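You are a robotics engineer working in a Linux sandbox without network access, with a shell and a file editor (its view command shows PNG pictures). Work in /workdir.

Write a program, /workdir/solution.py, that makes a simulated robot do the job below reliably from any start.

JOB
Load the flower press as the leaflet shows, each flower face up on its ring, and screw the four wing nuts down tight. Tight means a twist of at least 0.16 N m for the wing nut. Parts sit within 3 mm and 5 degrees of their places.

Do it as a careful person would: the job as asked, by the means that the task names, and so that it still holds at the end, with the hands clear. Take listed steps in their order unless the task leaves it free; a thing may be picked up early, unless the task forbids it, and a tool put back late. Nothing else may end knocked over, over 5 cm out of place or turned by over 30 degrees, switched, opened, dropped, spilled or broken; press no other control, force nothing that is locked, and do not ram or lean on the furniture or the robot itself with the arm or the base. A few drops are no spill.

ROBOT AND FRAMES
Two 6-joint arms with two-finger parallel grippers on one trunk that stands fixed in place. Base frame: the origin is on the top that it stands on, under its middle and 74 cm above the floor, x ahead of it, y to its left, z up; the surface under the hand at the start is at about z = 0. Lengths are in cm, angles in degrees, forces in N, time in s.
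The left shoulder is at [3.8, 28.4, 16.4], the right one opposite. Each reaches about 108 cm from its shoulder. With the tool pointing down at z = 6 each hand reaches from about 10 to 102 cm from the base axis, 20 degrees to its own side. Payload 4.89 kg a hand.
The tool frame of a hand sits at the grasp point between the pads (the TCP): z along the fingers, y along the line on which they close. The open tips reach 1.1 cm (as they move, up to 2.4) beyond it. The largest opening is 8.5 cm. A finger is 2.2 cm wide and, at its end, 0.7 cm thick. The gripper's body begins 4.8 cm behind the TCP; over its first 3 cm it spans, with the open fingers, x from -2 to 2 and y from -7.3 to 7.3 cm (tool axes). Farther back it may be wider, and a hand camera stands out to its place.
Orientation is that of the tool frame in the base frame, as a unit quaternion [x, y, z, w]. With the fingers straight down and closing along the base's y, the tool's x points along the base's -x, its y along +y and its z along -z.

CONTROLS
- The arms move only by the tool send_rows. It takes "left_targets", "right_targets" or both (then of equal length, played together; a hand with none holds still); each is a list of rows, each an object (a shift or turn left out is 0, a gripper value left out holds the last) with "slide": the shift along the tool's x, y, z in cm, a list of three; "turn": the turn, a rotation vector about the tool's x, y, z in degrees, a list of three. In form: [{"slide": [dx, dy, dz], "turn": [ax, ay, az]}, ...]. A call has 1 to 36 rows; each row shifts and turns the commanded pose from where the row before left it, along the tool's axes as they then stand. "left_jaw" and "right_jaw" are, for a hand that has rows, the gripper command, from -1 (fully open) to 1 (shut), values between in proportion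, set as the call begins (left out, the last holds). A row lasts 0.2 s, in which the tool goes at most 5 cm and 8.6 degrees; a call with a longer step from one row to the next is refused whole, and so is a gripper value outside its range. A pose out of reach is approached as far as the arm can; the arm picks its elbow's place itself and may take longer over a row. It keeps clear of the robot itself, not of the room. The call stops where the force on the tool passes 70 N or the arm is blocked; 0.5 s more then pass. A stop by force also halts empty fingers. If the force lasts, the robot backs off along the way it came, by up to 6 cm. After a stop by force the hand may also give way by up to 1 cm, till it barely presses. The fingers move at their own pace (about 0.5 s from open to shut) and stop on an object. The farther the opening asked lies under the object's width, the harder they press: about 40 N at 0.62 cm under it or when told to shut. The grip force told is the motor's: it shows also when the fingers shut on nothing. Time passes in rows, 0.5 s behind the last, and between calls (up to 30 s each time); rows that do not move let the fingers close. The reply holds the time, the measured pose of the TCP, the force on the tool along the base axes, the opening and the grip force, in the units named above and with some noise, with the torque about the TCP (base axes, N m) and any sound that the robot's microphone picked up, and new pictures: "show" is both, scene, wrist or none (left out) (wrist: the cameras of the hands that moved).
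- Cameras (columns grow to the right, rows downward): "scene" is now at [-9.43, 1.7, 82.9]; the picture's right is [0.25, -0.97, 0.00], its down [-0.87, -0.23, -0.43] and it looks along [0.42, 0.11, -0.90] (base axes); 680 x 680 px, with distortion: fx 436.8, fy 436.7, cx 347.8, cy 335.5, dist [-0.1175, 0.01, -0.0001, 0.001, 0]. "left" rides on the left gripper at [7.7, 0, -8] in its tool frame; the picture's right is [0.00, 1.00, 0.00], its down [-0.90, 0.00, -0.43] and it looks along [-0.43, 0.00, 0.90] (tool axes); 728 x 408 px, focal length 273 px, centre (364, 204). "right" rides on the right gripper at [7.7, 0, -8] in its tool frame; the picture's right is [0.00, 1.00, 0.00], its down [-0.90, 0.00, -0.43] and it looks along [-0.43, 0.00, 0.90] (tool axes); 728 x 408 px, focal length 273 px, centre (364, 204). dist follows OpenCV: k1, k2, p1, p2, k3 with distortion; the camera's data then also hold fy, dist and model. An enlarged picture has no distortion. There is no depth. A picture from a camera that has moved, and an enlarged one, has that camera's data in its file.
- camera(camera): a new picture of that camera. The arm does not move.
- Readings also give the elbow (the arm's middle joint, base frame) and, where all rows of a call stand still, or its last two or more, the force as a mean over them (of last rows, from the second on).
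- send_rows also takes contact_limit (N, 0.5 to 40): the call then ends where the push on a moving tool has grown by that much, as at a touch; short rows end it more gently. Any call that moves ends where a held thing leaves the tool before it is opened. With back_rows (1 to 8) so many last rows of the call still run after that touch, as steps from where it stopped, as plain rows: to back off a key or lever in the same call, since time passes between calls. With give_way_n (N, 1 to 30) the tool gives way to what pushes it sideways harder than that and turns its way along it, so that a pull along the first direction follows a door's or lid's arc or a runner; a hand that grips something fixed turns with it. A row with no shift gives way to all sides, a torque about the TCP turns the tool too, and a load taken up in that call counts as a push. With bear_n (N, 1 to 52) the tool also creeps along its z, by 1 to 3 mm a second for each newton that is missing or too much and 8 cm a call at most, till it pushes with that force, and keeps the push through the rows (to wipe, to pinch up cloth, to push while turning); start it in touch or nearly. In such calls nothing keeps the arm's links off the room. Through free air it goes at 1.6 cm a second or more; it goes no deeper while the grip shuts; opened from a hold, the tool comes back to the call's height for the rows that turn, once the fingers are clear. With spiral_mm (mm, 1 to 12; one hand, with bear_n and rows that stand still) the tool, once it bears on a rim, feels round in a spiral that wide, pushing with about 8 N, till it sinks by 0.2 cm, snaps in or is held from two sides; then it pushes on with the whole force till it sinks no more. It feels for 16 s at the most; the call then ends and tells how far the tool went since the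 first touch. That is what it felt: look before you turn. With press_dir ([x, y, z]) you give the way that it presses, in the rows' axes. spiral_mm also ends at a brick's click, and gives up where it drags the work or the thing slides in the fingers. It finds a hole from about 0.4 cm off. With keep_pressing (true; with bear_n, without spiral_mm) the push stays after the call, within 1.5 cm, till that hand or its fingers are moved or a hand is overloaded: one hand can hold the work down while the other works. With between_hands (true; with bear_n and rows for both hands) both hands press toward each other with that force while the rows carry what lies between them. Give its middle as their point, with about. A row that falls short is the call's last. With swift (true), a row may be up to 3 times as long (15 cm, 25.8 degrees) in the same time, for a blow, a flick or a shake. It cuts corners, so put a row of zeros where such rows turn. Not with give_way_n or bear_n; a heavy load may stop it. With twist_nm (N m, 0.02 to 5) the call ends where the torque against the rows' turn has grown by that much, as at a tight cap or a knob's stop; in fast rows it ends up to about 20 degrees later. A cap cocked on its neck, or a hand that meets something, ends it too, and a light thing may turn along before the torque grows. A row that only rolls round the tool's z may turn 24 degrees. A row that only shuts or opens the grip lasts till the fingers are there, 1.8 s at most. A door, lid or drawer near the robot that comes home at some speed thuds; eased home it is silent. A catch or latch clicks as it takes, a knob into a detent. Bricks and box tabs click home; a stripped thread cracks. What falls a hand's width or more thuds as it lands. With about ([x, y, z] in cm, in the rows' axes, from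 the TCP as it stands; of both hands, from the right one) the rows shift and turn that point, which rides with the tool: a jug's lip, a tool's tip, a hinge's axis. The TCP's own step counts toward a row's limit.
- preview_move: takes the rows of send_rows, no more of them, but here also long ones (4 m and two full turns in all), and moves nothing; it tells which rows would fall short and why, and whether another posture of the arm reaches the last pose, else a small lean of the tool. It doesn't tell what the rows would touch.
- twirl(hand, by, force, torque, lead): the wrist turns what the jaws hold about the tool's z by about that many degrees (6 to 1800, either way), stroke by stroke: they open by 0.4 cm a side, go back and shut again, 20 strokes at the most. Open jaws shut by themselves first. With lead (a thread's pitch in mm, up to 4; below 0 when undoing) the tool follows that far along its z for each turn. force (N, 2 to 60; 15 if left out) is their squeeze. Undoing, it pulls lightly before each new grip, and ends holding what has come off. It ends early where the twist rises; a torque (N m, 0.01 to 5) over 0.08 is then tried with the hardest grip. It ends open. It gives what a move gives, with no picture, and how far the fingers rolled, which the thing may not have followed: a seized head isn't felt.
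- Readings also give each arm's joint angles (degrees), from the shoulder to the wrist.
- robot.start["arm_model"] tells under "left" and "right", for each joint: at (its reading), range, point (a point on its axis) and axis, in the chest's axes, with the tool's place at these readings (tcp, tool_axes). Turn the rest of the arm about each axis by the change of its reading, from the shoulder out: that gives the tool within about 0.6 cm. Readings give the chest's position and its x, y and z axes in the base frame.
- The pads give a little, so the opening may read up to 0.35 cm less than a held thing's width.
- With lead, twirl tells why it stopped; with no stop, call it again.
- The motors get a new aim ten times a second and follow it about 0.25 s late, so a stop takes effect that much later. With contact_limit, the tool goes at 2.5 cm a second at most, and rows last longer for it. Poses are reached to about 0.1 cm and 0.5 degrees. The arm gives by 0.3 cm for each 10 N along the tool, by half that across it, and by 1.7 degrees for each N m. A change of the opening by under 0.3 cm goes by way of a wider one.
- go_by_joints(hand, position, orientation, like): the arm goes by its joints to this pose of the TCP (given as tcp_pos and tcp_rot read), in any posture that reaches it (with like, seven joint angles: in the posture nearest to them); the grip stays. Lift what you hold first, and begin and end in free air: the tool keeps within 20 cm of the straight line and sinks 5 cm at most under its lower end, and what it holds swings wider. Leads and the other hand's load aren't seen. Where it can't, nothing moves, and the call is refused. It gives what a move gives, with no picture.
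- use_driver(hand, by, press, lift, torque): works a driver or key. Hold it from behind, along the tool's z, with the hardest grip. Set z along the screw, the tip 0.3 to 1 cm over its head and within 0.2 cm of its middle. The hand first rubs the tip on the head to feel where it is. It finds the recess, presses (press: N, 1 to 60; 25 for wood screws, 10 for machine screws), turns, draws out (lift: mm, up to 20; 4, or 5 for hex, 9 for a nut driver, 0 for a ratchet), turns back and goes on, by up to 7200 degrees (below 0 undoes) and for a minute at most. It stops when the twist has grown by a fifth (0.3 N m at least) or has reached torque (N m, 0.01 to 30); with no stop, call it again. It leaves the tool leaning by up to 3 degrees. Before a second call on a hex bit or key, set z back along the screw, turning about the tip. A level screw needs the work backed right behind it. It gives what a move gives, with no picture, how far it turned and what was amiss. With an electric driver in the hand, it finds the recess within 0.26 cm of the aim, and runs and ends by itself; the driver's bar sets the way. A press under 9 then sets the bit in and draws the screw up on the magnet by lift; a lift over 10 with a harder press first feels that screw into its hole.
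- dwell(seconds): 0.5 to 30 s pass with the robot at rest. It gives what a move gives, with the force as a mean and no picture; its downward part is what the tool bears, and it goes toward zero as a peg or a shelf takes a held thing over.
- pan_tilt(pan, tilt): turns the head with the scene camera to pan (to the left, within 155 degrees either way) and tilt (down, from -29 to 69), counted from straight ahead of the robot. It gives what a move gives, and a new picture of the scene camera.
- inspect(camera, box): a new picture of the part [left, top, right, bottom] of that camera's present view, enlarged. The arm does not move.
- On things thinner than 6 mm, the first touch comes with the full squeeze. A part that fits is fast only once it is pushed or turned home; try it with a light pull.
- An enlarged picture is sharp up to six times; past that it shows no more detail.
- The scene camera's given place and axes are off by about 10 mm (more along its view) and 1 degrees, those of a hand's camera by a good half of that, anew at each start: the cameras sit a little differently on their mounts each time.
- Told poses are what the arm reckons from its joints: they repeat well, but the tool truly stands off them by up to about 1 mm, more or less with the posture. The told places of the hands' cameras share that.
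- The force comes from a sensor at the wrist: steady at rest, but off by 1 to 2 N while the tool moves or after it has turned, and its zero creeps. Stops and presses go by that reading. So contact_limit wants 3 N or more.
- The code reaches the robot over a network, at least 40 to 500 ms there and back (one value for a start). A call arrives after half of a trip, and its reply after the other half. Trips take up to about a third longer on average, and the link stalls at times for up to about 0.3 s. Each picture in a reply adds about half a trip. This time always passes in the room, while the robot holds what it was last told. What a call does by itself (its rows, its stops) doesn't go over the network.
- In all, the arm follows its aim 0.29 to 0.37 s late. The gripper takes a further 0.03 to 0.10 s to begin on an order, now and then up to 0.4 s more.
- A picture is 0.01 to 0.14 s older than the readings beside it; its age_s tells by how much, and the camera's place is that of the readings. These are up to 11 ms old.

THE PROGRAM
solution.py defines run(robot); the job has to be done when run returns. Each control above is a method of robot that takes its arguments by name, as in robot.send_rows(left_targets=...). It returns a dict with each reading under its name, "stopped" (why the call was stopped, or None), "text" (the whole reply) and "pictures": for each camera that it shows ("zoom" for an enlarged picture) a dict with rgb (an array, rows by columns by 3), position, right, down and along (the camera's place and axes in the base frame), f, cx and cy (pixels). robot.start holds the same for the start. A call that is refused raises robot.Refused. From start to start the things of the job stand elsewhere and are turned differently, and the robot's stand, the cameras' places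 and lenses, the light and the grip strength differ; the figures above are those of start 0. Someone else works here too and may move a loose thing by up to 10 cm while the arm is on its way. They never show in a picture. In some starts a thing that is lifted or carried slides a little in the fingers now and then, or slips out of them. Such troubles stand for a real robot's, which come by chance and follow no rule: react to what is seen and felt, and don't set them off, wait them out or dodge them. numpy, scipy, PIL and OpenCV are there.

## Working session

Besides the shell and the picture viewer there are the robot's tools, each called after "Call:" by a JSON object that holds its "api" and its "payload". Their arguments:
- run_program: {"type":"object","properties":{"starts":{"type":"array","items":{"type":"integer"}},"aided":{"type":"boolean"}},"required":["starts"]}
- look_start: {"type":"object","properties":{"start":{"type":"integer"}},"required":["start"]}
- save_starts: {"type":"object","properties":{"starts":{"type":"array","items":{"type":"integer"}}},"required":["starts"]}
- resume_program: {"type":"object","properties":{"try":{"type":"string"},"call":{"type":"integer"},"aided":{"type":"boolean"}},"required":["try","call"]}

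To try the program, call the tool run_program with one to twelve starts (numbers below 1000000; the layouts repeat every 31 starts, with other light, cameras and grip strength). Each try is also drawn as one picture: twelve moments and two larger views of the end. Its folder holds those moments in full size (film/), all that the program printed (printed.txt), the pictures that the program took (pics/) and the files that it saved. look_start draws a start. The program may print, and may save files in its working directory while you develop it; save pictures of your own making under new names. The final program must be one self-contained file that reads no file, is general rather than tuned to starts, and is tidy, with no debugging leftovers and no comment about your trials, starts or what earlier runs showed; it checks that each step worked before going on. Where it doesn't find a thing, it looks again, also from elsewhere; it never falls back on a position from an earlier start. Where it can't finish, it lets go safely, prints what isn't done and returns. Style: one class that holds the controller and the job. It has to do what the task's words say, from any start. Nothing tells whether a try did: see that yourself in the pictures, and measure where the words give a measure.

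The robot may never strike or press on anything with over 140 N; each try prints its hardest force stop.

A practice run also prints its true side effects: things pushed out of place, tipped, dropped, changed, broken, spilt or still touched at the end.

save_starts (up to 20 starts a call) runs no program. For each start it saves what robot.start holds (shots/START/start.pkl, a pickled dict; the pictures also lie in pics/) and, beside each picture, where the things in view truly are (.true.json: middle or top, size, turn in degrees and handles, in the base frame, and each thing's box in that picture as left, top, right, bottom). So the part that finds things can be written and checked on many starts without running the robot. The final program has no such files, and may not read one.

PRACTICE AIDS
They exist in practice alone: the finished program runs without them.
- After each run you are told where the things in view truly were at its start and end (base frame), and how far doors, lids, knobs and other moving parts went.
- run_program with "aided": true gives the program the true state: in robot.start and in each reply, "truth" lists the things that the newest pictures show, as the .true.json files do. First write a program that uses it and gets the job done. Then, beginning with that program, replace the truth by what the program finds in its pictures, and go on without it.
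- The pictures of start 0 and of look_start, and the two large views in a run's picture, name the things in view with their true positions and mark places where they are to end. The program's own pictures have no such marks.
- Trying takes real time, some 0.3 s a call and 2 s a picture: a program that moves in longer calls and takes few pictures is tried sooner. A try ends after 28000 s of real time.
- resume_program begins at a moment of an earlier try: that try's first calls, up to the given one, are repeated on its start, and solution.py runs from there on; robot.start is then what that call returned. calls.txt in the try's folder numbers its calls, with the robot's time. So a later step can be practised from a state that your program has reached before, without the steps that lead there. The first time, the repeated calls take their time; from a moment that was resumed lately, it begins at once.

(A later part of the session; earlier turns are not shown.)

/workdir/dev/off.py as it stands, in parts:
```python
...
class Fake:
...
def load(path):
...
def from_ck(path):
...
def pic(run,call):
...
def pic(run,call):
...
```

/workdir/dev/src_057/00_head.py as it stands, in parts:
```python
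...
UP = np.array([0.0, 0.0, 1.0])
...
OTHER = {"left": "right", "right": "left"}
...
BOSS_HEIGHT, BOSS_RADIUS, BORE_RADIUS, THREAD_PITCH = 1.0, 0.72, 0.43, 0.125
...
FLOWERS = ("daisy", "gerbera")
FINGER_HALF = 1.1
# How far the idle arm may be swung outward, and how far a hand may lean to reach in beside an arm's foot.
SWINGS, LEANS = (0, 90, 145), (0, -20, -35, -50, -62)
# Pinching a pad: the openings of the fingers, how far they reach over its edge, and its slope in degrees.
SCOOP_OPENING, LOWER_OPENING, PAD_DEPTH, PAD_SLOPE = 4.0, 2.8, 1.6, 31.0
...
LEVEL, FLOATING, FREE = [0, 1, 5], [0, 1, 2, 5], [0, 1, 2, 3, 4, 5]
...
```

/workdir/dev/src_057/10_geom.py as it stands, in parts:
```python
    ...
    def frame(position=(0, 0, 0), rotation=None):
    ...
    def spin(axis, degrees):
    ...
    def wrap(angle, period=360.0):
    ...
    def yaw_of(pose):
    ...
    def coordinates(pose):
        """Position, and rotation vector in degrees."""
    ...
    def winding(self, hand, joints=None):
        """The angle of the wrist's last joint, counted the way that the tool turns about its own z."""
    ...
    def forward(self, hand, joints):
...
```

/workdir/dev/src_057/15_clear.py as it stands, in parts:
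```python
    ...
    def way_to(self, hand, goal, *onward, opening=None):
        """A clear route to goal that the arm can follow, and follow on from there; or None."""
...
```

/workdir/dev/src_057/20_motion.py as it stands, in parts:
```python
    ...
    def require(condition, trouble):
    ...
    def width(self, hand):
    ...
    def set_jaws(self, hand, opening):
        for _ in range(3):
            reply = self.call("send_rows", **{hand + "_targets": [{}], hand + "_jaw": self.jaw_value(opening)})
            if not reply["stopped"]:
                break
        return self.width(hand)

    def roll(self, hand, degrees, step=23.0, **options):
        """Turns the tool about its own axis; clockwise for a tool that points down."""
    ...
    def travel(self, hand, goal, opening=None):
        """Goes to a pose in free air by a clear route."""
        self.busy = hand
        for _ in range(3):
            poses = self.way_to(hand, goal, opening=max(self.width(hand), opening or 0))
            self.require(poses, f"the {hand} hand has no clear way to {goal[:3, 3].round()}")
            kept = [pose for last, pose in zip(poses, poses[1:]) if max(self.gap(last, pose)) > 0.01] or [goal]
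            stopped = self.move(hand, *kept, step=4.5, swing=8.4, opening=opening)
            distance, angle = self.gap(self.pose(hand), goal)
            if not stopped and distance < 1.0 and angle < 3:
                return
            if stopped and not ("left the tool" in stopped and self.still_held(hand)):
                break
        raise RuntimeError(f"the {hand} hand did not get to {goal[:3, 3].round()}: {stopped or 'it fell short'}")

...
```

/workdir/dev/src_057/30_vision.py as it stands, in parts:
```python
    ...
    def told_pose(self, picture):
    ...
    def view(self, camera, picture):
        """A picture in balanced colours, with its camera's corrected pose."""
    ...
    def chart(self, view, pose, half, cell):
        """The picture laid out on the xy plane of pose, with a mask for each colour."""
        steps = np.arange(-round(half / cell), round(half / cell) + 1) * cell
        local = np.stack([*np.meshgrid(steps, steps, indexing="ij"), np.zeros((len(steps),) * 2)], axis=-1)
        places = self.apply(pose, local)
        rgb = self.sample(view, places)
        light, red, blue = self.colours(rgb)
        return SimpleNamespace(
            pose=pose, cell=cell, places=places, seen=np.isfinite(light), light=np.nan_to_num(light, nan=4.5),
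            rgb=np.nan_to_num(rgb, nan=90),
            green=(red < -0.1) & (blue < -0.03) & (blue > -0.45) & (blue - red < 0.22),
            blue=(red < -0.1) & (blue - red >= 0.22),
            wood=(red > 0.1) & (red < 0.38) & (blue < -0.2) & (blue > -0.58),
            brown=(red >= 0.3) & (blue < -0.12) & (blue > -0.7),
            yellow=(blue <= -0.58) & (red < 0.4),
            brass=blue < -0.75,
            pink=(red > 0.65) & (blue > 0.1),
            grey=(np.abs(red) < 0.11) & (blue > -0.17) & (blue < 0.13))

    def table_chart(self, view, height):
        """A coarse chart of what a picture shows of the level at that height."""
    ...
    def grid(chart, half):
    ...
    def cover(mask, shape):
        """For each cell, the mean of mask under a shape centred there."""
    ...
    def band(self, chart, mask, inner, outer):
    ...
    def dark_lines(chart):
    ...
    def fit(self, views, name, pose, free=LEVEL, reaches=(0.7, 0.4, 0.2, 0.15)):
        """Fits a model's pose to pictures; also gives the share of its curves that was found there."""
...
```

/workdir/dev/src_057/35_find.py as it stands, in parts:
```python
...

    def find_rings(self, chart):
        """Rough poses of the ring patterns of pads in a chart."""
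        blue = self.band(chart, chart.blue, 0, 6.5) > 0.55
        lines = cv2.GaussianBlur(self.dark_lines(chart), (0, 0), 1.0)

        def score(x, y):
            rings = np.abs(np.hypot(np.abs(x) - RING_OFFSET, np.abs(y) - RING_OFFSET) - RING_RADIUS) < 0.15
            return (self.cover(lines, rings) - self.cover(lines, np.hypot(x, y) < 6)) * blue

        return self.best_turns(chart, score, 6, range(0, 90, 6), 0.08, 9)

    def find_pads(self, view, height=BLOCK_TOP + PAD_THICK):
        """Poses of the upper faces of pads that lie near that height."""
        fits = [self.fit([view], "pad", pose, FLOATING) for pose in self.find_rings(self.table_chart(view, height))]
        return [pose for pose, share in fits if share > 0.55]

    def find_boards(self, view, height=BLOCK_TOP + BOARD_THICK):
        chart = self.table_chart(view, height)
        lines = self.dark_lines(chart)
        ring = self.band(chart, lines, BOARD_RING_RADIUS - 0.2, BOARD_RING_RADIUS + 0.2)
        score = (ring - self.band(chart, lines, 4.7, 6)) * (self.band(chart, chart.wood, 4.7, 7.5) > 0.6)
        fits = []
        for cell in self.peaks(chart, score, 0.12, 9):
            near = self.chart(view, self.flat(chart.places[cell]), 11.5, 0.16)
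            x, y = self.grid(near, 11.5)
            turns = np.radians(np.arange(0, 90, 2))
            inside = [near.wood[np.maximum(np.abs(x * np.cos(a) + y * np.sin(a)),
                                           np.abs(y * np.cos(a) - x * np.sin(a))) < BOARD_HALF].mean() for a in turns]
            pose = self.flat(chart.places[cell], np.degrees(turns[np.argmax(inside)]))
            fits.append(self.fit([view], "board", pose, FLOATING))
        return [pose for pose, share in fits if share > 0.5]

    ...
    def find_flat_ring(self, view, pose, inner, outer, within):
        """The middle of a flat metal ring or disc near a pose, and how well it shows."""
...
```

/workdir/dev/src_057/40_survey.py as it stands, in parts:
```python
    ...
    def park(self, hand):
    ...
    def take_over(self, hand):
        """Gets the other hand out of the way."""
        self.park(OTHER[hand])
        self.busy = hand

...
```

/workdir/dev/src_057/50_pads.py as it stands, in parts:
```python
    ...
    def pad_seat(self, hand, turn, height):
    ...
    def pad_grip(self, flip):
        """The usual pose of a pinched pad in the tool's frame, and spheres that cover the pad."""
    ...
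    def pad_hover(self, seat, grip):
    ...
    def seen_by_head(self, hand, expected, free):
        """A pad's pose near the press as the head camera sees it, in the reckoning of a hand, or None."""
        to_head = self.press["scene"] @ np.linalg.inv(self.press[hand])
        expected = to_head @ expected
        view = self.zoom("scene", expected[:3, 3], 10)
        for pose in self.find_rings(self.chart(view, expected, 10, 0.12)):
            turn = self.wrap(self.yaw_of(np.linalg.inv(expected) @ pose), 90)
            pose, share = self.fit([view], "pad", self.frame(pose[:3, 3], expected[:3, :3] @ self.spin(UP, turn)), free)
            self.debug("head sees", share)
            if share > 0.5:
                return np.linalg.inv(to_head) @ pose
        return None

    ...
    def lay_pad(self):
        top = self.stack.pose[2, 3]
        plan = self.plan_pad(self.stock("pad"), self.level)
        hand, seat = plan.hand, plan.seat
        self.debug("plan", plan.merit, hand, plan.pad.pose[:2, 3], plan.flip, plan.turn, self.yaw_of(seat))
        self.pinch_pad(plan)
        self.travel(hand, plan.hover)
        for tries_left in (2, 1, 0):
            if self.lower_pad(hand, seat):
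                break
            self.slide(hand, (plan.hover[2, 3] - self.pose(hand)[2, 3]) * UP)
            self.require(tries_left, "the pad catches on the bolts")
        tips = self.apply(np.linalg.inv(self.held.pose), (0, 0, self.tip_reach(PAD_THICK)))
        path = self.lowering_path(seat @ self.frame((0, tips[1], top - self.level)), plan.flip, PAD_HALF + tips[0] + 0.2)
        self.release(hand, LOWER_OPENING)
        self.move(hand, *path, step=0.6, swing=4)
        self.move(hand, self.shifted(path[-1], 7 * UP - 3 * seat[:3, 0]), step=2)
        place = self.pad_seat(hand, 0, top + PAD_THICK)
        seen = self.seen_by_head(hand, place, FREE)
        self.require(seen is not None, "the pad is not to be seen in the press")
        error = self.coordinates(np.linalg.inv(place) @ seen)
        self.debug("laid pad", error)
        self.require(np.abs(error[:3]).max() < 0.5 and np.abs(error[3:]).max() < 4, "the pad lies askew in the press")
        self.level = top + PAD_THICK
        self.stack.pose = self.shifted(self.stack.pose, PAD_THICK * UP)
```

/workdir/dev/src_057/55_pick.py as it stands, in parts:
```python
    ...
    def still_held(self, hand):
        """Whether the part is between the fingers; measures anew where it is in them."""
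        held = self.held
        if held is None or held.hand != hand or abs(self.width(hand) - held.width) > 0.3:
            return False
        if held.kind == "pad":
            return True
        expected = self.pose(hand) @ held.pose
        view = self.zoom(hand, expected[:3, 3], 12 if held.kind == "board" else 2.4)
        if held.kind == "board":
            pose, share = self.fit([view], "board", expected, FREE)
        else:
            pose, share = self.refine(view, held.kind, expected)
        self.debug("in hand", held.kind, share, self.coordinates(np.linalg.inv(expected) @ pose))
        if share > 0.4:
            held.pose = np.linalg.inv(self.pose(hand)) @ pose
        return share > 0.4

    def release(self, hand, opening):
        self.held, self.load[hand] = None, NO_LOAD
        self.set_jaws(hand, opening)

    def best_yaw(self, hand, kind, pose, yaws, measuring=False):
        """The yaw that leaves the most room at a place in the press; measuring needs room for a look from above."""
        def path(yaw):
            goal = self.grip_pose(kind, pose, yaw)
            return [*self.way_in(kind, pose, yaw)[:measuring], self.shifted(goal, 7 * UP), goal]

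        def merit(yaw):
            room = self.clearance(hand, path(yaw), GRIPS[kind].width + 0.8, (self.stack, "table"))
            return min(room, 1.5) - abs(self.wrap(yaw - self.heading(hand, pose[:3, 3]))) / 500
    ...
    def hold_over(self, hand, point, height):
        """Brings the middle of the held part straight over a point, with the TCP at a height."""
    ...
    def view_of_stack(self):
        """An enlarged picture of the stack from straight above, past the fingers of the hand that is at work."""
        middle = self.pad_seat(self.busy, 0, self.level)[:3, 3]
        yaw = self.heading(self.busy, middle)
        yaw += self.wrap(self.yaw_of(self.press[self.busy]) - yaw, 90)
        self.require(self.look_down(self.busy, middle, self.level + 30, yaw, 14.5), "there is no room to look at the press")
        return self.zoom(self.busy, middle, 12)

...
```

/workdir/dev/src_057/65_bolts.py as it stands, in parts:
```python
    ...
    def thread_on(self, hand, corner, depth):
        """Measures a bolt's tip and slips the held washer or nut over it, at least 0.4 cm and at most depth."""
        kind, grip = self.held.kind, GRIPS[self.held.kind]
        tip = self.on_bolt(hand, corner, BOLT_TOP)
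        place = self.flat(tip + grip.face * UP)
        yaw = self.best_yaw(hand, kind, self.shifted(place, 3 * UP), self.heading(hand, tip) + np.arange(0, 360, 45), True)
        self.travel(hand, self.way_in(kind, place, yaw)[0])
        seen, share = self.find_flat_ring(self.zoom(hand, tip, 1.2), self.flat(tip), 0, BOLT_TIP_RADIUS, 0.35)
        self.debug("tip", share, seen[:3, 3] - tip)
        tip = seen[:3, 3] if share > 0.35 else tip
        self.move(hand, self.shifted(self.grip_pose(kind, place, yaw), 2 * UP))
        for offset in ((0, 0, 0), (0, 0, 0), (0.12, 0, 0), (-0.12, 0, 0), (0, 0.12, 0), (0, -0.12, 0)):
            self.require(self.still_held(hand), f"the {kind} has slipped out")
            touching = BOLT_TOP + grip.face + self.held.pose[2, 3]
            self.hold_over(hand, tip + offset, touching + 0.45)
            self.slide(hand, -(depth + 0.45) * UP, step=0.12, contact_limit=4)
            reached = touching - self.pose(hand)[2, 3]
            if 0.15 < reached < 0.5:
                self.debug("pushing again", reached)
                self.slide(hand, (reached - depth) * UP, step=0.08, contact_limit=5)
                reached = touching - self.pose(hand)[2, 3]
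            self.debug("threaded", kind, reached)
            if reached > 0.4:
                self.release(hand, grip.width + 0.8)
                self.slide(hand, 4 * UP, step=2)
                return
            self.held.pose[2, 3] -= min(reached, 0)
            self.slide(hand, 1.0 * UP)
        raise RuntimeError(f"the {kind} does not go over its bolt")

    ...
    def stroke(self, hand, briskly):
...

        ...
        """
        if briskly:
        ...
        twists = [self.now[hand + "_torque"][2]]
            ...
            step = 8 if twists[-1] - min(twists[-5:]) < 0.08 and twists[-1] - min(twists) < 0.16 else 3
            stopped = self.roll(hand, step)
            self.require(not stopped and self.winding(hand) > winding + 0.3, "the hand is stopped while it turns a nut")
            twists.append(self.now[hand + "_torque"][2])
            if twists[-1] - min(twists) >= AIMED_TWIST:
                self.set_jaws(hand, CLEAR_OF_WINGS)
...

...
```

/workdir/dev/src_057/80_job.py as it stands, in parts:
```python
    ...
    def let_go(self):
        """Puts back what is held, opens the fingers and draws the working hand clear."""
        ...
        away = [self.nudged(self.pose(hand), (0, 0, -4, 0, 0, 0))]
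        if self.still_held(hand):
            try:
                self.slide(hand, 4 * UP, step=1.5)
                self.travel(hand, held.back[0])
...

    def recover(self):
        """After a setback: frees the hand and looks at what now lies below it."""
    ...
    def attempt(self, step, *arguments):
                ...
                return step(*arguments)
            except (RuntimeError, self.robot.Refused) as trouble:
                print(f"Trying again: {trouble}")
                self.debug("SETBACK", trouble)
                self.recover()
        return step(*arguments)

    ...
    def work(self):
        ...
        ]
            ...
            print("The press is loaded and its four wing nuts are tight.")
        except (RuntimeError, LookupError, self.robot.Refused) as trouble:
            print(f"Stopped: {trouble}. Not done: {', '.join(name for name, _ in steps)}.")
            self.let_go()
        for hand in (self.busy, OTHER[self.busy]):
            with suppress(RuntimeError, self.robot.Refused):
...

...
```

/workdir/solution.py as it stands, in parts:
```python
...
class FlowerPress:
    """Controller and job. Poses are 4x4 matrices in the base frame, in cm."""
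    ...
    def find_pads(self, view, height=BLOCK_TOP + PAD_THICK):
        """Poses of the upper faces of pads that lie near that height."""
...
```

```bash
cd /workdir; cat dev/bench.py dev/off.py
```

```text
exec(open('/workdir/dev/off.py').read())
KIND={'blotter pad':'pad','daisy head':'daisy','gerbera head':'gerbera','press top board':'board','washer':'washer','wing nut':'nut'}
def scene(n):
    s=FlowerPress(Fake(n)); view=s.whole['scene']
    b=s.find_bases(view)
    base=s.on_level(b[0],BASE_TOP,view) if b else None
    if base is None:
        return None
    base=s.flat(base[:3,3],s.wrap(s.yaw_of(base),90))
    s.stack,s.bolts=s.note('stack',base),s.note('bolts',base)
    s.press={'left':base,'right':base,'scene':base}
    for p in s.find_pots(view): s.note('pot',p)
    for p in s.find_leaflets(view):
        s.note('leaflet',p); s.note('wall',s.flat(s.apply(p,(LEAFLET_LENGTH,0,0))))
    for t in things(n):
        k=KIND.get(t['name'])
        if k:
            z={'pad':3.2,'daisy':2.3,'gerbera':2.3,'board':3.7,'washer':2.0}.get(k) or t['foot_top_z'][0]+1
            s.note(k,s.flat((*t['centre'][:2],z),t['yaw']))
            if k=='washer': s.rail=0
    parked(s)
    s.in_reach=lambda h,p:True
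    def travel(h,g,o=None): put(s,h,g)
    s.travel=travel
    return s
def why(self,hand,poses,opening,ignore):
    other=OTHER[hand]; posture=self.inverse(other,self.parking(other))
    others=np.vstack(self.spheres(other,posture,8.5))
    feet=np.array([(*arm.points[0][:2], z, 6.5) for arm in self.arms.values() for z in range(1, 18, 4)])
    mast = np.vstack([np.linspace((0, 0, 10, 2.2), (-14, 0, 80, 2.2), 24), (0, 0, 1, 5.5), (0, 0, 9, 5), (-7, 0, 10, 3)])
    mast[:, :3] = self.apply(self.flat(ORIGIN, self.now["head pan, tilt"][0]), mast[:, :3])
    names=[t.kind for t in self.things if not any(t is o for o in ignore) for _ in BOXES[t.kind]]+['table']
    into,halves=self.boxes(ignore); best=(99,'')
    for i,pose in enumerate(poses):
        j=self.inverse(hand,pose)
        if j is None: return (-99,f'ik@{i}')
        upper,arm,tool=self.spheres(hand,j,opening); moving=np.vstack([arm,tool])
        c=[(self.sphere_gap(np.vstack([upper,moving]),others)-1.5,'other'),(self.sphere_gap(np.vstack([upper,moving]),mast)-1.5,'mast'),(self.sphere_gap(arm[-12:],np.vstack([feet,upper]))-.5,'wrist-self'),(self.sphere_gap(tool,np.vstack([feet,upper]))-1.8,'tool-self')]
        out=np.abs(moving[:, :3] @ into[:, :3, :3].transpose(0, 2, 1) + into[:, None, :3, 3]) - halves[:, None]
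        d=np.linalg.norm(np.maximum(out, 0), axis=2) + np.minimum(out.max(axis=2), 0)-moving[:,3]
        b,k=np.unravel_index(d.argmin(),d.shape); c.append((d.min(),f'{names[b]}/{k-len(arm)}'))
        m=min(c); best=min(best,(round(float(m[0]),1),m[1]+f'@{i}/{len(poses)}'))
    return best
import glob,json,pickle,numpy as np
src=''.join(open(f).read() for f in sorted(glob.glob('/workdir/src/[0-8]*.py')))
exec(compile(src,'sol','exec'))
class Fake:
    class Refused(Exception): pass
    def __init__(s,n): s.start=pickle.load(open(f'/workdir/shots/{n}/start.pkl','rb'))
def things(n):
    T={}
    for c in ['scene','left','right']:
        for t in json.load(open(f'/workdir/shots/{n}/pics/000_{c}.true.json'))['things']: T[(t['name'],tuple(t['centre']))]=t
    return list(T.values())
from PIL import Image
def load(path):
    j=json.load(open(path[:-4]+'.json')); j['rgb']=np.array(Image.open(path).convert('RGB')); return j
def replay(run):
    """FlowerPress on a finished run's start pictures."""
    n=int(run.rstrip('/').split('start')[-1]); f=Fake(n if n<16 else 0)
    f.start['pictures']={c:load(f'{run}/pics/000_{c}.png') for c in('scene','left','right')}
    return FlowerPress(f)
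np.set_printoptions(precision=2,suppress=True,linewidth=200)
FlowerPress.debug=lambda s,*a: print(*[round(float(x),3) if isinstance(x,(float,np.floating)) else x for x in a])
def from_ck(path):
    d=pickle.load(open(path,'rb')); f=Fake(0); st=d.pop('start'); [p.update(rgb=np.zeros(p['rgb'],np.uint8)) for p in st['pictures'].values() if isinstance(p['rgb'],tuple)]; f.start.update(st); s=FlowerPress(f); s.whole['scene'].told=d.pop('told',None); s.__dict__.update(d); return s

def put(s,h,pose,w=8.5):
    j=s.inverse(h,pose); a=np.zeros(7); a[s.arms[h].real]=j
    s.now[h+'_joint angles']=a; s.now[h+'_tcp_pos']=pose[:3,3]; s.now[h+'_tcp_rot']=Rotation.from_matrix(pose[:3,:3]).as_quat(); s.now[h+'_width']=w
def parked(s):
    for h in s.arms:
        put(s,h,s.parking(h))
def pic(run,call):
    calls=[int(l.split()[0][1:]) for l in open(f'{run}/text.txt') if l.split()[1] in('inspect','camera','pan_tilt')]
    fs=sorted((f for f in glob.glob(f'{run}/pics/*.png') if '/000_' not in f),key=lambda f:int(f.split('/')[-1].split('_')[0]))
    assert len(fs)==len(calls),(len(fs),len(calls))
    return fs[max(i for i,c in enumerate(calls) if c<=call)]
def pic(run,call):
    calls=[int(l.split()[0][1:]) for l in open(f'{run}/text.txt') if l.split()[1] in('inspect','camera','pan_tilt')]
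    fs=sorted((f for f in glob.glob(f'{run}/pics/*.png') if '/000_' not in f),key=lambda f:int(f.split('/')[-1].split('_')[0]))
    fs=fs[len(fs)-len(calls):]
    return fs[max(i for i,c in enumerate(calls) if c<=call)]
```

```bash
cd /workdir; for d in runs/057_start*; do echo $d; grep -E 'in hand (nut|washer)|pick (nut|washer)' $d/log.txt | sed -E 's/^\[[0-9]+s #([0-9]+)\] //; s/pick .*/|/; s/in hand (n|w)[a-z]+ ([0-9.]+) \[ *([-0-9.]+) +([-0-9.]+).*/\1(\3,\4)/' | tr '\n' ' '; echo; done; grep -E 'in hand (daisy|gerb|board)|grip change' runs/057_start42/log.txt
```

```text
runs/057_start100
| w(0.04,0.02) w(-0.04,0.01) | w(-0.03,0.01) w(0.04,0.03) | w(0.07,-0.) w(-0.06,0.04) | w(-0.11,-0.) w(0.06,-0.07) | n(0.05,0.1) n(-0.15,-0.08) | n(-0.03,0.) n(-0.03,-0.03) | n(-0.03,0.09) n(0.03,0.) | n(-0.06,-0.06) n(0.07,0.06) 
runs/057_start12
| w(0.04,-0.04) w(-0.05,-0.03) | w(0.08,0.01) w(-0.12,-0.03) | w(-0.01,0.04) w(0.,-0.03) | w(0.03,-0.07) w(0.09,0.01) | n(-0.03,-0.08) n(-0.06,0.11) | n(-0.02,-0.05) n(0.01,0.08) | n(0.,-0.06) n(0.,-0.02) | n(0.03,-0.14) n(-0.1,0.06) 
runs/057_start132
| w(0.08,0.02) w(-0.03,-0.05) | w(-0.02,0.02) w(0.03,-0.04) | w(0.04,0.03) w(-0.01,-0.05) | w(0.,-0.02) w(-0.02,-0.06) | n(-0.,0.02) n(-0.03,0.02) | n(-0.01,-0.03) n(0.03,0.05) | n(-0.05,-0.01) n(0.06,0.02) | n(0.02,-0.06) n(-0.09,0.07) 
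runs/057_start15
| w(0.02,0.) w(0.04,0.07) | w(0.03,0.01) w(0.03,-0.) | w(0.01,0.06) w(-0.01,0.06) | w(0.03,0.04) w(0.03,0.02) | n(-0.06,-0.04) n(0.02,-0.01) | n(0.03,0.08) n(0.03,0.05) | n(0.08,0.06) n(-0.09,-0.02) | n(0.,-0.02) n(0.,0.) | n(-0.01,0.09) n(-0.02,-0.02) 
runs/057_start33
| w(0.01,0.) w(0.02,-0.02) | w(0.04,0.03) w(0.02,-0.) | w(0.05,-0.05) w(0.01,-0.02) | w(-0.01,0.02) w(0.01,-0.09) | n(0.,0.) n(0.03,0.05) | n(-0.01,0.02) n(0.02,0.03) | n(0.04,-0.01) n(0.,-0.02) | n(-0.03,0.) n(0.,-0.06) 
runs/057_start37
| w(0.04,0.03) w(0.,-0.07) | w(0.07,-0.03) w(-0.03,0.) | w(0.1,-0.08) w(0.01,-0.01) | w(0.02,-0.09) w(0.06,0.) | n(-0.09,0.02) n(0.03,0.05) | n(-0.08,0.03) n(-0.,0.08) | | n(0.03,-0.09) n(0.03,0.) | n(0.06,-0.06) n(-0.09,0.) 
runs/057_start42
| w(0.02,-0.02) w(-0.05,-0.03) | w(-0.04,-0.) w(0.04,-0.05) | w(-0.,-0.02) w(-0.03,-0.02) | w(0.,-0.08) w(0.01,0.) | n(-0.03,-0.02) n(-0.02,0.05) | n(0.09,-0.02) n(0.25,0.03) n(-0.17,0.03) n(-0.02,0.02) n(-0.05,0.) n(0.01,0.) n(-0.01,-0.02) | n(-0.02,0.15) n(-0.3,-0.12) n(0.31,-0.01) n(-0.03,0.03) n(0.,0.02) n(0.02,0.) 
runs/057_start45
| w(0.02,0.08) w(0.04,-0.04) | w(0.07,-0.01) w(0.03,-0.) | w(0.07,-0.) w(-0.,0.02) | w(0.06,-0.05) w(0.04,-0.02) | | n(0.03,0.03) n(0.,0.01) | n(-0.,0.03) n(-0.04,0.02) | n(-0.03,-0.04) n(-0.,-0.09) | n(-0.07,-0.11) n(-0.08,-0.05) 
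runs/057_start62
| w(0.04,-0.01) w(-0.02,0.05) | w(-0.01,0.01) w(0.03,0.04) | w(0.01,-0.02) w(-0.06,0.06) | w(0.04,-0.) w(-0.04,0.04) | n(-0.,0.08) n(-0.03,-0.07) | n(0.02,0.03) n(-0.03,-0.01) | n(0.01,-0.03) n(0.,-0.05) | | n(-0.11,0.06) n(0.,0.03) | n(-0.03,0.03) n(-0.03,0.03) 
runs/057_start66
| w(-0.02,0.03) w(0.12,0.02) | w(-0.06,0.04) w(0.1,0.03) | w(0.02,0.03) w(0.16,0.06) | w(-0.,-0.01) w(0.03,0.02) | n(-0.02,-0.01) n(-0.05,0.04) | n(0.05,-0.02) n(-0.09,0.02) | n(0.05,0.02) n(0.03,0.02) | n(-0.03,-0.02) n(-0.02,-0.06) | n(0.,-0.09) n(0.01,0.) | n(0.03,-0.07) n(-0.06,-0.) 
[140s #108] grip change [ 0.11 -0.1   0.    0.   -0.    0.22]
[144s #111] grip change [ 0.    0.05  0.   -0.    0.   -0.03]
[175s #136] in hand daisy 0.806 [-0.04 -0.01  0.   -0.    0.   -0.  ]
[178s #141] in hand daisy 0.778 [ 0.   -0.01  0.    0.    0.    0.  ]
[202s #166] in hand daisy 0.75 [-0.01 -0.    0.    0.    0.   -0.  ]
[207s #171] in hand daisy 0.75 [-0.01  0.06  0.    0.    0.   -0.  ]
[233s #196] in hand daisy 0.778 [-0.03 -0.03  0.   -0.    0.   -0.  ]
[237s #201] in hand daisy 0.778 [-0.02 -0.03  0.   -0.    0.   -0.  ]
[263s #228] in hand daisy 0.806 [-0.03  0.03  0.    0.    0.    0.  ]
[268s #233] in hand daisy 0.75 [-0.02 -0.05  0.    0.   -0.    0.  ]
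[305s #258] grip change [ 0.31  0.08  0.   -0.    0.    0.55]
[308s #261] grip change [ 0.04  0.02 -0.   -0.   -0.    0.  ]
[338s #286] in hand gerbera 0.75 [ 0.03  0.02  0.    0.    0.   -0.  ]
[343s #291] in hand gerbera 0.75 [ 0.06  0.02  0.    0.    0.   -0.  ]
[370s #314] grip change [-0.3  -0.18  0.   -0.    0.    0.23]
[374s #317] grip change [ 0.06  0.09  0.   -0.    0.    0.16]
[396s #335] in hand board 0.638 [-0.07 -0.04  0.16 -0.23 -0.08  0.05]
[399s #339] in hand board 0.651 [-0.03  0.02  0.02 -0.05  0.07  0.11]
```

```bash
cd /workdir; cat > /tmp/a.py <<'E'
exec(open('dev/off.py').read())
s=from_ck('runs/057_start42/ck_s8_470.pkl')
for hand,calls in (('right',(487,493,518,524,529,537)),('left',(591,597,603,611))):
  ims=[]
  for c in calls:
    p=load(pic('runs/057_start42',c)); v=s.view(hand,p)
    tool=s.told_pose(p)@np.linalg.inv(s.mounts[hand])
    # zoom keeps the axes of the camera
    out=[]
    for z in (1.2,1.4,1.6,1.8,2.0,2.2,2.4):
        ray=np.array([7.7,0,-8.]); 
        guess=tool@s.frame((0-(z-1.6)*0.8+0.1,0,z),s.spin((1,0,0),180))
        pose,share=s.find_flat_ring(v,guess,BORE_RADIUS,BOSS_RADIUS,0.8)
        out.append((round(share,3),(np.linalg.inv(tool)@pose)[:2,3].round(2).tolist()))
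    print(hand,c,[o[0] for o in out],out[2][1],out[4][1])
E
python3 /tmp/a.py
```

```text
right 487 [np.float32(0.368), np.float32(0.459), np.float32(0.506), np.float32(0.504), np.float32(0.501), np.float32(0.483), np.float32(0.416)] [0.01, 0.0] [-0.31, 0.0]
right 493 [np.float32(0.449), np.float32(0.544), np.float32(0.592), np.float32(0.611), np.float32(0.593), np.float32(0.553), np.float32(0.473)] [0.01, -0.0] [-0.31, 0.02]
right 518 [np.float32(0.44), np.float32(0.546), np.float32(0.599), np.float32(0.612), np.float32(0.613), np.float32(0.592), np.float32(0.519)] [-0.07, 0.0] [-0.4, 0.0]
right 524 [np.float32(0.199), np.float32(0.274), np.float32(0.397), np.float32(0.49), np.float32(0.554), np.float32(0.56), np.float32(0.547)] [0.25, 0.0] [-0.05, 0.0]
right 529 [np.float32(0.196), np.float32(0.273), np.float32(0.394), np.float32(0.496), np.float32(0.561), np.float32(0.582), np.float32(0.57)] [0.25, -0.0] [-0.07, -0.0]
right 537 [np.float32(0.182), np.float32(0.23), np.float32(0.359), np.float32(0.467), np.float32(0.546), np.float32(0.578), np.float32(0.574)] [0.22, -0.01] [-0.07, 0.0]
left 591 [np.float32(0.402), np.float32(0.489), np.float32(0.53), np.float32(0.551), np.float32(0.553), np.float32(0.531), np.float32(0.466)] [-0.04, -0.06] [-0.34, -0.04]
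left 597 [np.float32(0.163), np.float32(0.265), np.float32(0.391), np.float32(0.491), np.float32(0.556), np.float32(0.594), np.float32(0.603)] [0.31, -0.08] [0.02, -0.08]
left 603 [np.float32(0.15), np.float32(0.251), np.float32(0.366), np.float32(0.487), np.float32(0.544), np.float32(0.6), np.float32(0.617)] [0.31, -0.07] [0.01, -0.06]
left 611 [np.float32(0.152), np.float32(0.211), np.float32(0.302), np.float32(0.423), np.float32(0.519), np.float32(0.585), np.float32(0.621)] [0.28, -0.08] [0.01, -0.08]
```

```bash
cd /workdir; for d in runs/057_start*; do echo -n "$d: "; grep -E 'head sees' $d/log.txt | awk '{printf "%s ", $NF}'; echo; done; for d in runs/057_start*; do echo -n "$d: "; grep -E 'laid pad' $d/log.txt | sed -E 's/.*laid pad//' | tr '\n' ' '; echo; done; grep -n 'left the tool' runs/05[4-7]*/text.txt | cut -c1-120 | head; grep -E '^#98[0-2] ' runs/057_start100/text.txt | cut -c1-600
```

```text
runs/057_start100: 0.978 0.961 0.961 0.978 0.956 0.956 0.989 0.983 0.961 
runs/057_start12: 0.972 0.983 0.961 0.978 0.989 0.961 0.989 0.983 0.961 
runs/057_start132: 0.994 1.0 0.961 0.983 0.989 0.967 0.978 0.994 0.967 
runs/057_start15: 0.961 0.967 0.956 0.961 0.972 0.956 0.956 0.967 0.956 
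runs/057_start33: 0.989 0.989 0.956 0.972 0.972 0.967 0.989 0.989 0.961 
runs/057_start37: 0.994 0.989 0.956 0.983 0.972 0.961 0.978 0.967 0.956 
runs/057_start42: 0.961 0.956 0.961 0.978 0.956 0.956 0.972 0.956 0.961 
runs/057_start45: 0.978 0.972 0.967 0.428 0.983 0.994 0.967 0.983 0.989 0.961 
runs/057_start62: 0.978 0.978 0.972 0.972 0.983 0.956 0.978 0.978 0.978 
runs/057_start66: 0.961 0.961 0.956 0.956 0.956 0.956 0.967 0.967 0.956 
runs/057_start100:  [ 0.1  -0.01 -0.14 -0.05 -0.07  0.05]  [ 0.    0.05 -0.15 -0.06 -0.07  0.34]  [-0.06  0.07 -0.22 -0.09 -0.07  0.31] 
runs/057_start12:  [ 0.12  0.19 -0.25  0.24 -0.14  0.13]  [ 0.08  0.02 -0.25  0.23 -0.14 -0.03]  [ 0.07 -0.02 -0.26  0.24 -0.11 -0.46] 
runs/057_start132:  [ 0.15  0.07 -0.4   0.06 -0.22 -0.3 ]  [ 0.18  0.08 -0.41  0.07 -0.2   0.12]  [ 0.06  0.06 -0.38  0.04 -0.19  0.1 ] 
runs/057_start15:  [ 0.01  0.01 -0.21  0.12  0.02  0.1 ]  [-0.01  0.   -0.16  0.13  0.05  0.46]  [ 0.07 -0.03 -0.16  0.1   0.02  0.12] 
runs/057_start33:  [ 0.11  0.02 -0.23 -0.01  0.04  0.08]  [ 0.02  0.01 -0.17  0.    0.06  0.22]  [ 0.08  0.   -0.19 -0.01  0.05  0.33] 
runs/057_start37:  [ 0.07  0.05 -0.31 -0.48 -0.22 -0.13]  [ 0.09 -0.12 -0.25 -0.49 -0.24 -0.23]  [ 0.04  0.21 -0.32 -0.49 -0.25  0.61] 
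runs/057_start42:  [-0.08  0.03 -0.06 -0.35  0.16  0.22]  [-0.12  0.04 -0.11 -0.31  0.2  -0.11]  [ 0.17 -0.02 -0.08 -0.33  0.19  0.05] 
runs/057_start45:  [ 0.1   0.07 -0.21 -0.07 -0.08 -0.12]  [ 0.01  0.05 -0.2  -0.08 -0.08  0.  ]  [ 0.13  0.05 -0.22 -0.12 -0.07  0.12] 
runs/057_start62:  [ 0.06  0.08 -0.22 -0.41  0.08 -0.03]  [ 0.1   0.05 -0.26 -0.35  0.06  0.32]  [ 0.08  0.09 -0.2  -0.38  0.08  0.09] 
runs/057_start66:  [ 0.09 -0.01 -0.14  0.06 -0.22  0.12]  [ 0.06 -0.11 -0.17  0.07 -0.21  0.28]  [ 0.11  0.03 -0.18  0.09 -0.16  0.27] 
runs/057_start100/text.txt:311:#311 send_rows {'right_targets': 4} r=[30.54, 13.11, 9.43] j=[53.0, 22.7, 0.0, 101.4, 124
runs/057_start100/text.txt:982:#982 send_rows {'left_targets': 1} l=[24.35, 6.87, 9.77] j=[42.7, -4.1, 0.0, 133.4, 129.4
runs/057_start15/text.txt:202:#202 send_rows {'right_targets': 1, 'right_jaw': 0.09882352941176464} r=[42.98, 5.95, 3.93
runs/057_start37/text.txt:316:#316 send_rows {'left_targets': 1, 'left_jaw': 0.08470588235294119} l=[27.74, 6.09, 4.76] 
#980 send_rows {'left_targets': 1, 'left_jaw': -0.12941176470588234} l=[24.35, 6.88, 9.87] j=[42.8, -4.2, 0.0, 133.3, 129.2, 90.1, 78.8] w=4.84 F=[-1.0, -0.2, 0.5] left_mean force: [-0.77, -0.2, -0.33] | right_mean force: [-1.21, -2.44, -1.83] | left joints allow a turn about the tool's z of: [250.0, -90.0]
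#981 send_rows {'left_targets': 1, 'left_jaw': 0.5058823529411764} l=[24.36, 6.88, 9.88] j=[42.7, -4.2, 0.0, 133.3, 129.2, 90.1, 79.3] w=1.67 F=[-1.5, 0.6, 3.2] left_mean force: [-1.37, 0.22, 1.63] | right_mean force: [-0.95, -2.32, -1.67] | left joints allow a turn about the tool's z of: [250.0, -90.0]
#982 send_rows {'left_targets': 1} l=[24.35, 6.87, 9.77] j=[42.7, -4.1, 0.0, 133.4, 129.4, 90.1, 78.7] w=2.16 F=[-0.2, 0.6, -0.1] left joints allow a turn about the tool's z of: [250.0, -90.0] | stopped in row 1 (left hand): the held thing left the tool; the commanded pose is now the measured one
```

```bash
cd /workdir; ls runs/057_start45/*.pkl | head -4; grep -nE '#25[0-9]\]' runs/057_start45/log.txt; cat > /tmp/a.py <<'E'
exec(open('dev/off.py').read())
import glob
s=from_ck(sorted(glob.glob('runs/057_start45/ck_s3_*'))[0])
line=[l for l in open('runs/057_start45/text.txt') if l.startswith('#258 ') or l.startswith('#257 ') or l.startswith('#259 ')]
print(*[l[:200] for l in line],sep='\n')
p=load(pic('runs/057_start45',259)); v=s.view('scene',p)
import re
pl=[l for l in open('runs/057_start45/log.txt') if ' plan ' in l][1]; print(pl)
hand='left' if 'left' in pl else 'right'; flip=int(pl.split(']')[2].split()[0]); yaw=float(pl.split()[-1])
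turn=[t for t in (0,90,180,270) if abs(s.wrap(s.yaw_of(s.pad_seat(hand,t,s.level))-yaw))<1][0]
seat=s.pad_seat(hand,turn,s.level); grip=s.pad_grip(flip)[0]
expected=s.press['scene']@np.linalg.inv(s.press[hand])@s.pad_hover(seat,grip)@grip
ch=s.chart(v,expected,10,0.12)
print('blue',ch.blue.mean(), ch.rgb[83,83], ch.rgb[60,60])
for pose in s.find_rings(ch):
    print('rough',s.coordinates(np.linalg.inv(expected)@pose))
    t=s.wrap(s.yaw_of(np.linalg.inv(expected)@pose),90)
    q,sh=s.fit([v],'pad',s.frame(pose[:3,3],expected[:3,:3]@s.spin(UP,t)),LEVEL); print(sh,s.coordinates(np.linalg.inv(expected)@q))
    q,sh=s.fit([v],'pad',q,FREE); print('free',sh,s.coordinates(np.linalg.inv(expected)@q))
q,sh=s.fit([v],'pad',expected,LEVEL); print('direct',sh,s.coordinates(np.linalg.inv(expected)@q))
q,sh=s.fit([v],'pad',expected,FREE); print('direct free',sh,s.coordinates(np.linalg.inv(expected)@q))
Image.fromarray(np.hstack([ch.rgb.clip(0,255).astype('uint8'),np.dstack([ch.blue*255]*3).astype('uint8'),np.dstack([s.dark_lines(ch)*255]*3).astype('uint8')])).resize((1002,334)).save('/tmp/m.png')
E
python3 /tmp/a.py
```

```text
runs/057_start45/ck_s10_877.pkl
runs/057_start45/ck_s11_1161.pkl
runs/057_start45/ck_s12_1443.pkl
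runs/057_start45/ck_s13_1726.pkl
53:[307s #251] close 0.994 [21.31 50.79  3.2   0.    0.    8.65]
54:[321s #259] head sees 0.428
55:[321s #259] SETBACK the head camera does not see the held pad
#257 preview_move {'left_targets': 17} l=None j=None w=None F=None every row is in reach

#258 send_rows {'left_targets': 17} l=[30.44, 19.48, 17.65] j=[-29.0, -32.5, 0.0, 146.4, 74.2, 41.4, 132.7] w=0.68 F=[-0.4, 0.2, -1.7] left joints allow a turn about the tool's z of: [300.0, -40.0]

#259 inspect {'camera': 'scene', 'box': [297, 275, 410, 388]} 5.99 times; it has an f, cx and cy of its own

[294s #247] plan 1.177 left [21.23 50.83] 1 270 -90.007

blue 0.25002689232313813 [197.74 254.11 241.98] [197.78 253.91 241.81]
rough [ 0.72 -5.52  0.    0.    0.    0.  ]
0.4222222222222222 [ 0.78 -5.56  0.    0.   -0.    1.55]
free 0.4222222222222222 [ 0.77 -5.57  0.03 -0.42 -0.27  1.41]
direct 0.9722222222222222 [0.62 0.25 0.   0.   0.   1.61]
direct free 0.9722222222222222 [ 0.6   0.23  0.04 -0.32 -0.17  1.49]
```

View /tmp/m.png

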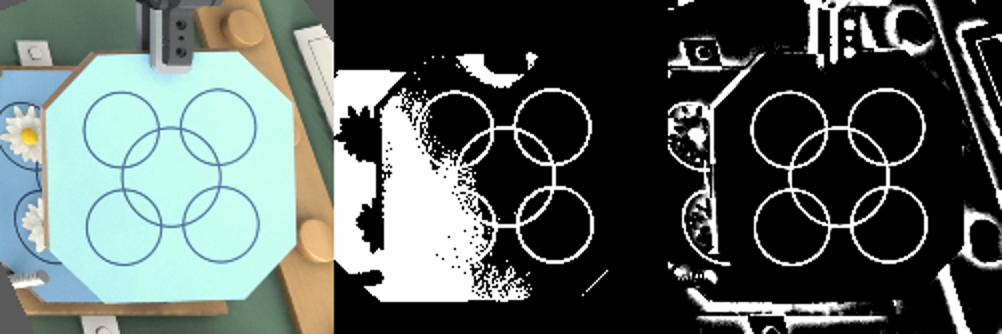

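```bash
cd /workdir; python3 - <<'E'
import re
def sub(f,a,b):
    t=open('src/'+f).read(); assert t.count(a)==1,(f,a,t.count(a)); open('src/'+f,'w').write(t.replace(a,b))
# E
sub('30_vision.py',"blue=(red < -0.1) & (blue - red >= 0.22),","blue=(red < -0.1) & ((blue - red >= 0.22) | (light > 5.35)),")
sub('35_find.py','''    def find_rings(self, chart):
        """Rough poses of the ring patterns of pads in a chart."""
        blue = self.band(chart, chart.blue, 0, 6.5) > 0.55
''','''    def find_rings(self, chart, where):
        """Rough poses of the ring patterns of pads in a part of a chart."""
''')
sub('35_find.py',"self.cover(lines, np.hypot(x, y) < 6)) * blue","self.cover(lines, np.hypot(x, y) < 6)) * where")
sub('35_find.py','''        fits = [self.fit([view], "pad", pose, FLOATING) for pose in self.find_rings(self.table_chart(view, height))]
''','''        chart = self.table_chart(view, height)
        poses = self.find_rings(chart, self.band(chart, chart.blue, 0, 6.5) > 0.55)
        fits = [self.fit([view], "pad", pose, FLOATING) for pose in poses]
''')
sub('50_pads.py','''        for pose in self.find_rings(self.chart(view, expected, 10, 0.12)):
''','''        chart = self.chart(view, expected, 10, 0.12)
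        for pose in self.find_rings(chart, np.hypot(*self.grid(chart, 10)) < 4):
''')
sub('50_pads.py','''        self.require(seen is not None, "the pad is not to be seen in the press")
        error = self.coordinates(np.linalg.inv(place) @ seen)
        self.debug("laid pad", error)
        self.require(np.abs(error[:3]).max() < 0.5 and np.abs(error[3:]).max() < 4, "the pad lies askew in the press")
''','''        if seen is None:
            self.park(hand)
            seen = self.seen_by_head(hand, place, FREE)
        if seen is not None: self.debug("laid pad", self.coordinates(np.linalg.inv(place) @ seen))
        if seen is None or (np.abs(self.coordinates(np.linalg.inv(place) @ seen)) > (0.5, 0.5, 1.0, 4, 4, 5)).any():
            raise LookupError("the pad is not to be seen on its place in the press")
''')
# A
sub('40_survey.py','''        """Gets the other hand out of the way."""
        self.park(OTHER[hand])
''','''        """Gets the other hand out of the way; if this one bars its way, this one withdraws first."""
        try:
            self.park(OTHER[hand])
        except RuntimeError:
            self.park(hand)
            self.park(OTHER[hand])
''')
sub('20_motion.py','''        self.busy = hand
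        for _ in range(3):
            poses = self.way_to(hand, goal, opening=max(self.width(hand), opening or 0))
            self.require(poses, f"the {hand} hand has no clear way to {goal[:3, 3].round()}")
''','''        for _ in range(3):
            poses = self.way_to(hand, goal, opening=max(self.width(hand), opening or 0))
            self.require(poses, f"the {hand} hand has no clear way to {goal[:3, 3].round()}")
            self.busy = hand
''')
sub('55_pick.py','''        middle = self.pad_seat(self.busy, 0, self.level)[:3, 3]
''','''        self.take_over(self.busy)
        middle = self.pad_seat(self.busy, 0, self.level)[:3, 3]
''')
# B
sub('55_pick.py','''        if share > 0.4:
            held.pose = np.linalg.inv(self.pose(hand)) @ pose
        return share > 0.4
''','''        if share > 0.4:
            before, held.pose = held.pose[0, 3], np.linalg.inv(self.pose(hand)) @ pose
            self.debug("held at", held.pose[:3, 3], held.pose[0, 3] - before)
            if held.kind != "board" and held.pose[0, 3] > before + SLIDE_SHOWS:
                self.shift_along_sight(0, before)
        return share > 0.4

    def shift_along_sight(self, axis, value):
        """Corrects the held part's place along the camera's line of sight, till one tool coordinate has a value.

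        The camera looks at it aslant, so a part that has slid down in the fingers seems to have come forward.
        """
        camera = (self.mounts[self.held.hand] @ self.corrections[self.held.hand])[:3, 3]
        ray = self.held.pose[:3, 3] - camera
        self.held.pose[:3, 3] = camera + ray * (value - camera[axis]) / ray[axis]
''')
sub('00_head.py','''FINGER_HALF = 1.1
''','''FINGER_HALF = 1.1
# The seeming shift that tells of a slide in the fingers, and how far a part that misses a bolt sinks on its tip.
SLIDE_SHOWS, TIP_TAPER = 0.14, 0.15
''')
sub('65_bolts.py','''(0.12, 0, 0), (-0.12, 0, 0), (0, 0.12, 0), (0, -0.12, 0)):''','''(-0.13, 0, 0), (0.13, 0, 0), (0, 0.13, 0), (0, -0.13, 0)):''')
sub('65_bolts.py',"self.hold_over(hand, tip + offset, touching + 0.45)","self.hold_over(hand, tip + self.pose(hand)[:3, :3] @ offset, touching + 0.45)")
sub('65_bolts.py',"if 0.15 < reached < 0.5:","if TIP_TAPER < reached < 0.5:")
sub('65_bolts.py',"            self.held.pose[2, 3] -= min(reached, 0)\n","            self.shift_along_sight(2, self.held.pose[2, 3] + max(TIP_TAPER - reached, 0))\n")
# D
sub('65_bolts.py','''            stopped = self.roll(hand, step)
            self.require(not stopped and self.winding(hand) > winding + 0.3, "the hand is stopped while it turns a nut")
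''','''            stopped = self.roll(hand, step)
            self.require("left the tool" in stopped if stopped else self.winding(hand) > winding + 0.3,
                         "the hand is stopped while it turns a nut")
''')
# C
sub('80_job.py','''        if self.still_held(hand):
            try:
''','''        if self.still_held(hand) or (held and self.now[hand + "_finger_force"] > 0.3 and self.width(hand) > 0.3):
            try:
''')
E
sed -n '/def thread_on/,/def bare_bolts/p' src/65_bolts.py
```

```text
    def thread_on(self, hand, corner, depth):
        """Measures a bolt's tip and slips the held washer or nut over it, at least 0.4 cm and at most depth."""
        kind, grip = self.held.kind, GRIPS[self.held.kind]
        tip = self.on_bolt(hand, corner, BOLT_TOP)
        place = self.flat(tip + grip.face * UP)
        yaw = self.best_yaw(hand, kind, self.shifted(place, 3 * UP), self.heading(hand, tip) + np.arange(0, 360, 45), True)
        self.travel(hand, self.way_in(kind, place, yaw)[0])
        seen, share = self.find_flat_ring(self.zoom(hand, tip, 1.2), self.flat(tip), 0, BOLT_TIP_RADIUS, 0.35)
        self.debug("tip", share, seen[:3, 3] - tip)
        tip = seen[:3, 3] if share > 0.35 else tip
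        self.move(hand, self.shifted(self.grip_pose(kind, place, yaw), 2 * UP))
        for offset in ((0, 0, 0), (0, 0, 0), (-0.13, 0, 0), (0.13, 0, 0), (0, 0.13, 0), (0, -0.13, 0)):
            self.require(self.still_held(hand), f"the {kind} has slipped out")
            touching = BOLT_TOP + grip.face + self.held.pose[2, 3]
            self.hold_over(hand, tip + self.pose(hand)[:3, :3] @ offset, touching + 0.45)
            self.slide(hand, -(depth + 0.45) * UP, step=0.12, contact_limit=4)
            reached = touching - self.pose(hand)[2, 3]
            if TIP_TAPER < reached < 0.5:
                self.debug("pushing again", reached)
                self.slide(hand, (reached - depth) * UP, step=0.08, contact_limit=5)
                reached = touching - self.pose(hand)[2, 3]
            self.debug("threaded", kind, reached)
            if reached > 0.4:
                self.release(hand, grip.width + 0.8)
                self.slide(hand, 4 * UP, step=2)
                return
            self.shift_along_sight(2, self.held.pose[2, 3] + max(TIP_TAPER - reached, 0))
            self.slide(hand, 1.0 * UP)
        raise RuntimeError(f"the {kind} does not go over its bolt")

    def bare_bolts(self):
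```

```bash
cd /workdir; python3 - <<'E'
def sub(f,a,b):
    t=open('src/'+f).read(); assert t.count(a)==1,(f,a,t.count(a)); open('src/'+f,'w').write(t.replace(a,b))
sub('65_bolts.py',"if reached > 0.4:","if reached > 0.45:")
sub('65_bolts.py',"at least 0.4 cm and at most depth","far enough to stay and at most by depth")
sub('80_job.py','''            except (RuntimeError, self.robot.Refused) as trouble:
                print(f"Trying again: {trouble}")
                self.debug("SETBACK", trouble)
                self.recover()
''','''            except (RuntimeError, ValueError, self.robot.Refused) as trouble:
                print(f"Trying again: {trouble}")
                self.debug("SETBACK", trouble)
                with suppress(RuntimeError, self.robot.Refused):
                    self.recover()
''')
sub('80_job.py','''        except (RuntimeError, LookupError, self.robot.Refused) as trouble:
            print(f"Stopped: {trouble}. Not done: {', '.join(name for name, _ in steps)}.")
            self.let_go()
''','''        except Exception as trouble:
            print(f"Stopped: {trouble}. Not done: {', '.join(name for name, _ in steps)}.")
            self.debug(__import__("traceback").format_exc())
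            with suppress(RuntimeError, self.robot.Refused):
                self.let_go()
''')
E
cat > dev/final.py <<'E'
"""Builds the final solution.py from src, without the lines that serve development."""
import glob,re,sys
text=''.join(open(f).read() for f in sorted(glob.glob('/workdir/src/[0-8]*.py')))
lines=[l for l in text.splitlines() if not re.search(r'self\.debug\(|show\(self|checkpoint\(|"skip"',l)]
open(sys.argv[1] if len(sys.argv)>1 else '/workdir/solution.py','w').write('\n'.join(lines)+'\n')
E
python3 dev/final.py /tmp/final.py; python3 -m py_compile /tmp/final.py; python3 -m pyflakes /tmp/final.py; wc /tmp/final.py; cat > /tmp/a.py <<'E'
exec(open('dev/off.py').read())
import glob
s=from_ck(sorted(glob.glob('runs/057_start45/ck_s3_*'))[0])
p=load(pic('runs/057_start45',259)); v=s.view('scene',p)
s.zoom=lambda *a: v
seat=s.pad_seat('left',[t for t in (0,90,180,270) if abs(s.wrap(s.yaw_of(s.pad_seat('left',t,s.level))+90))<1][0],s.level); grip=s.pad_grip(1)[0]
e=s.pad_hover(seat,grip)@grip
print(s.coordinates(np.linalg.inv(e)@s.seen_by_head('left',e,LEVEL)))
for n in (0,3,11):
    s=FlowerPress(Fake(n)); print([p[:3,3].round(1) for p in s.find_pads(s.whole['scene'])])
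E
python3 /tmp/a.py; dev/mk.sh dev/full.py; cp -r src dev/src_058
```

```text
 1757 10843 96974 /tmp/final.py
head sees 0.972
[0.62 0.25 0.   0.   0.   1.61]
[array([26.4, 32.1,  4.5])]
[array([19.3, 20.7,  3.4])]
[array([15.4, 21. ,  5.8])]
python3.13: No module named pyflakes
```

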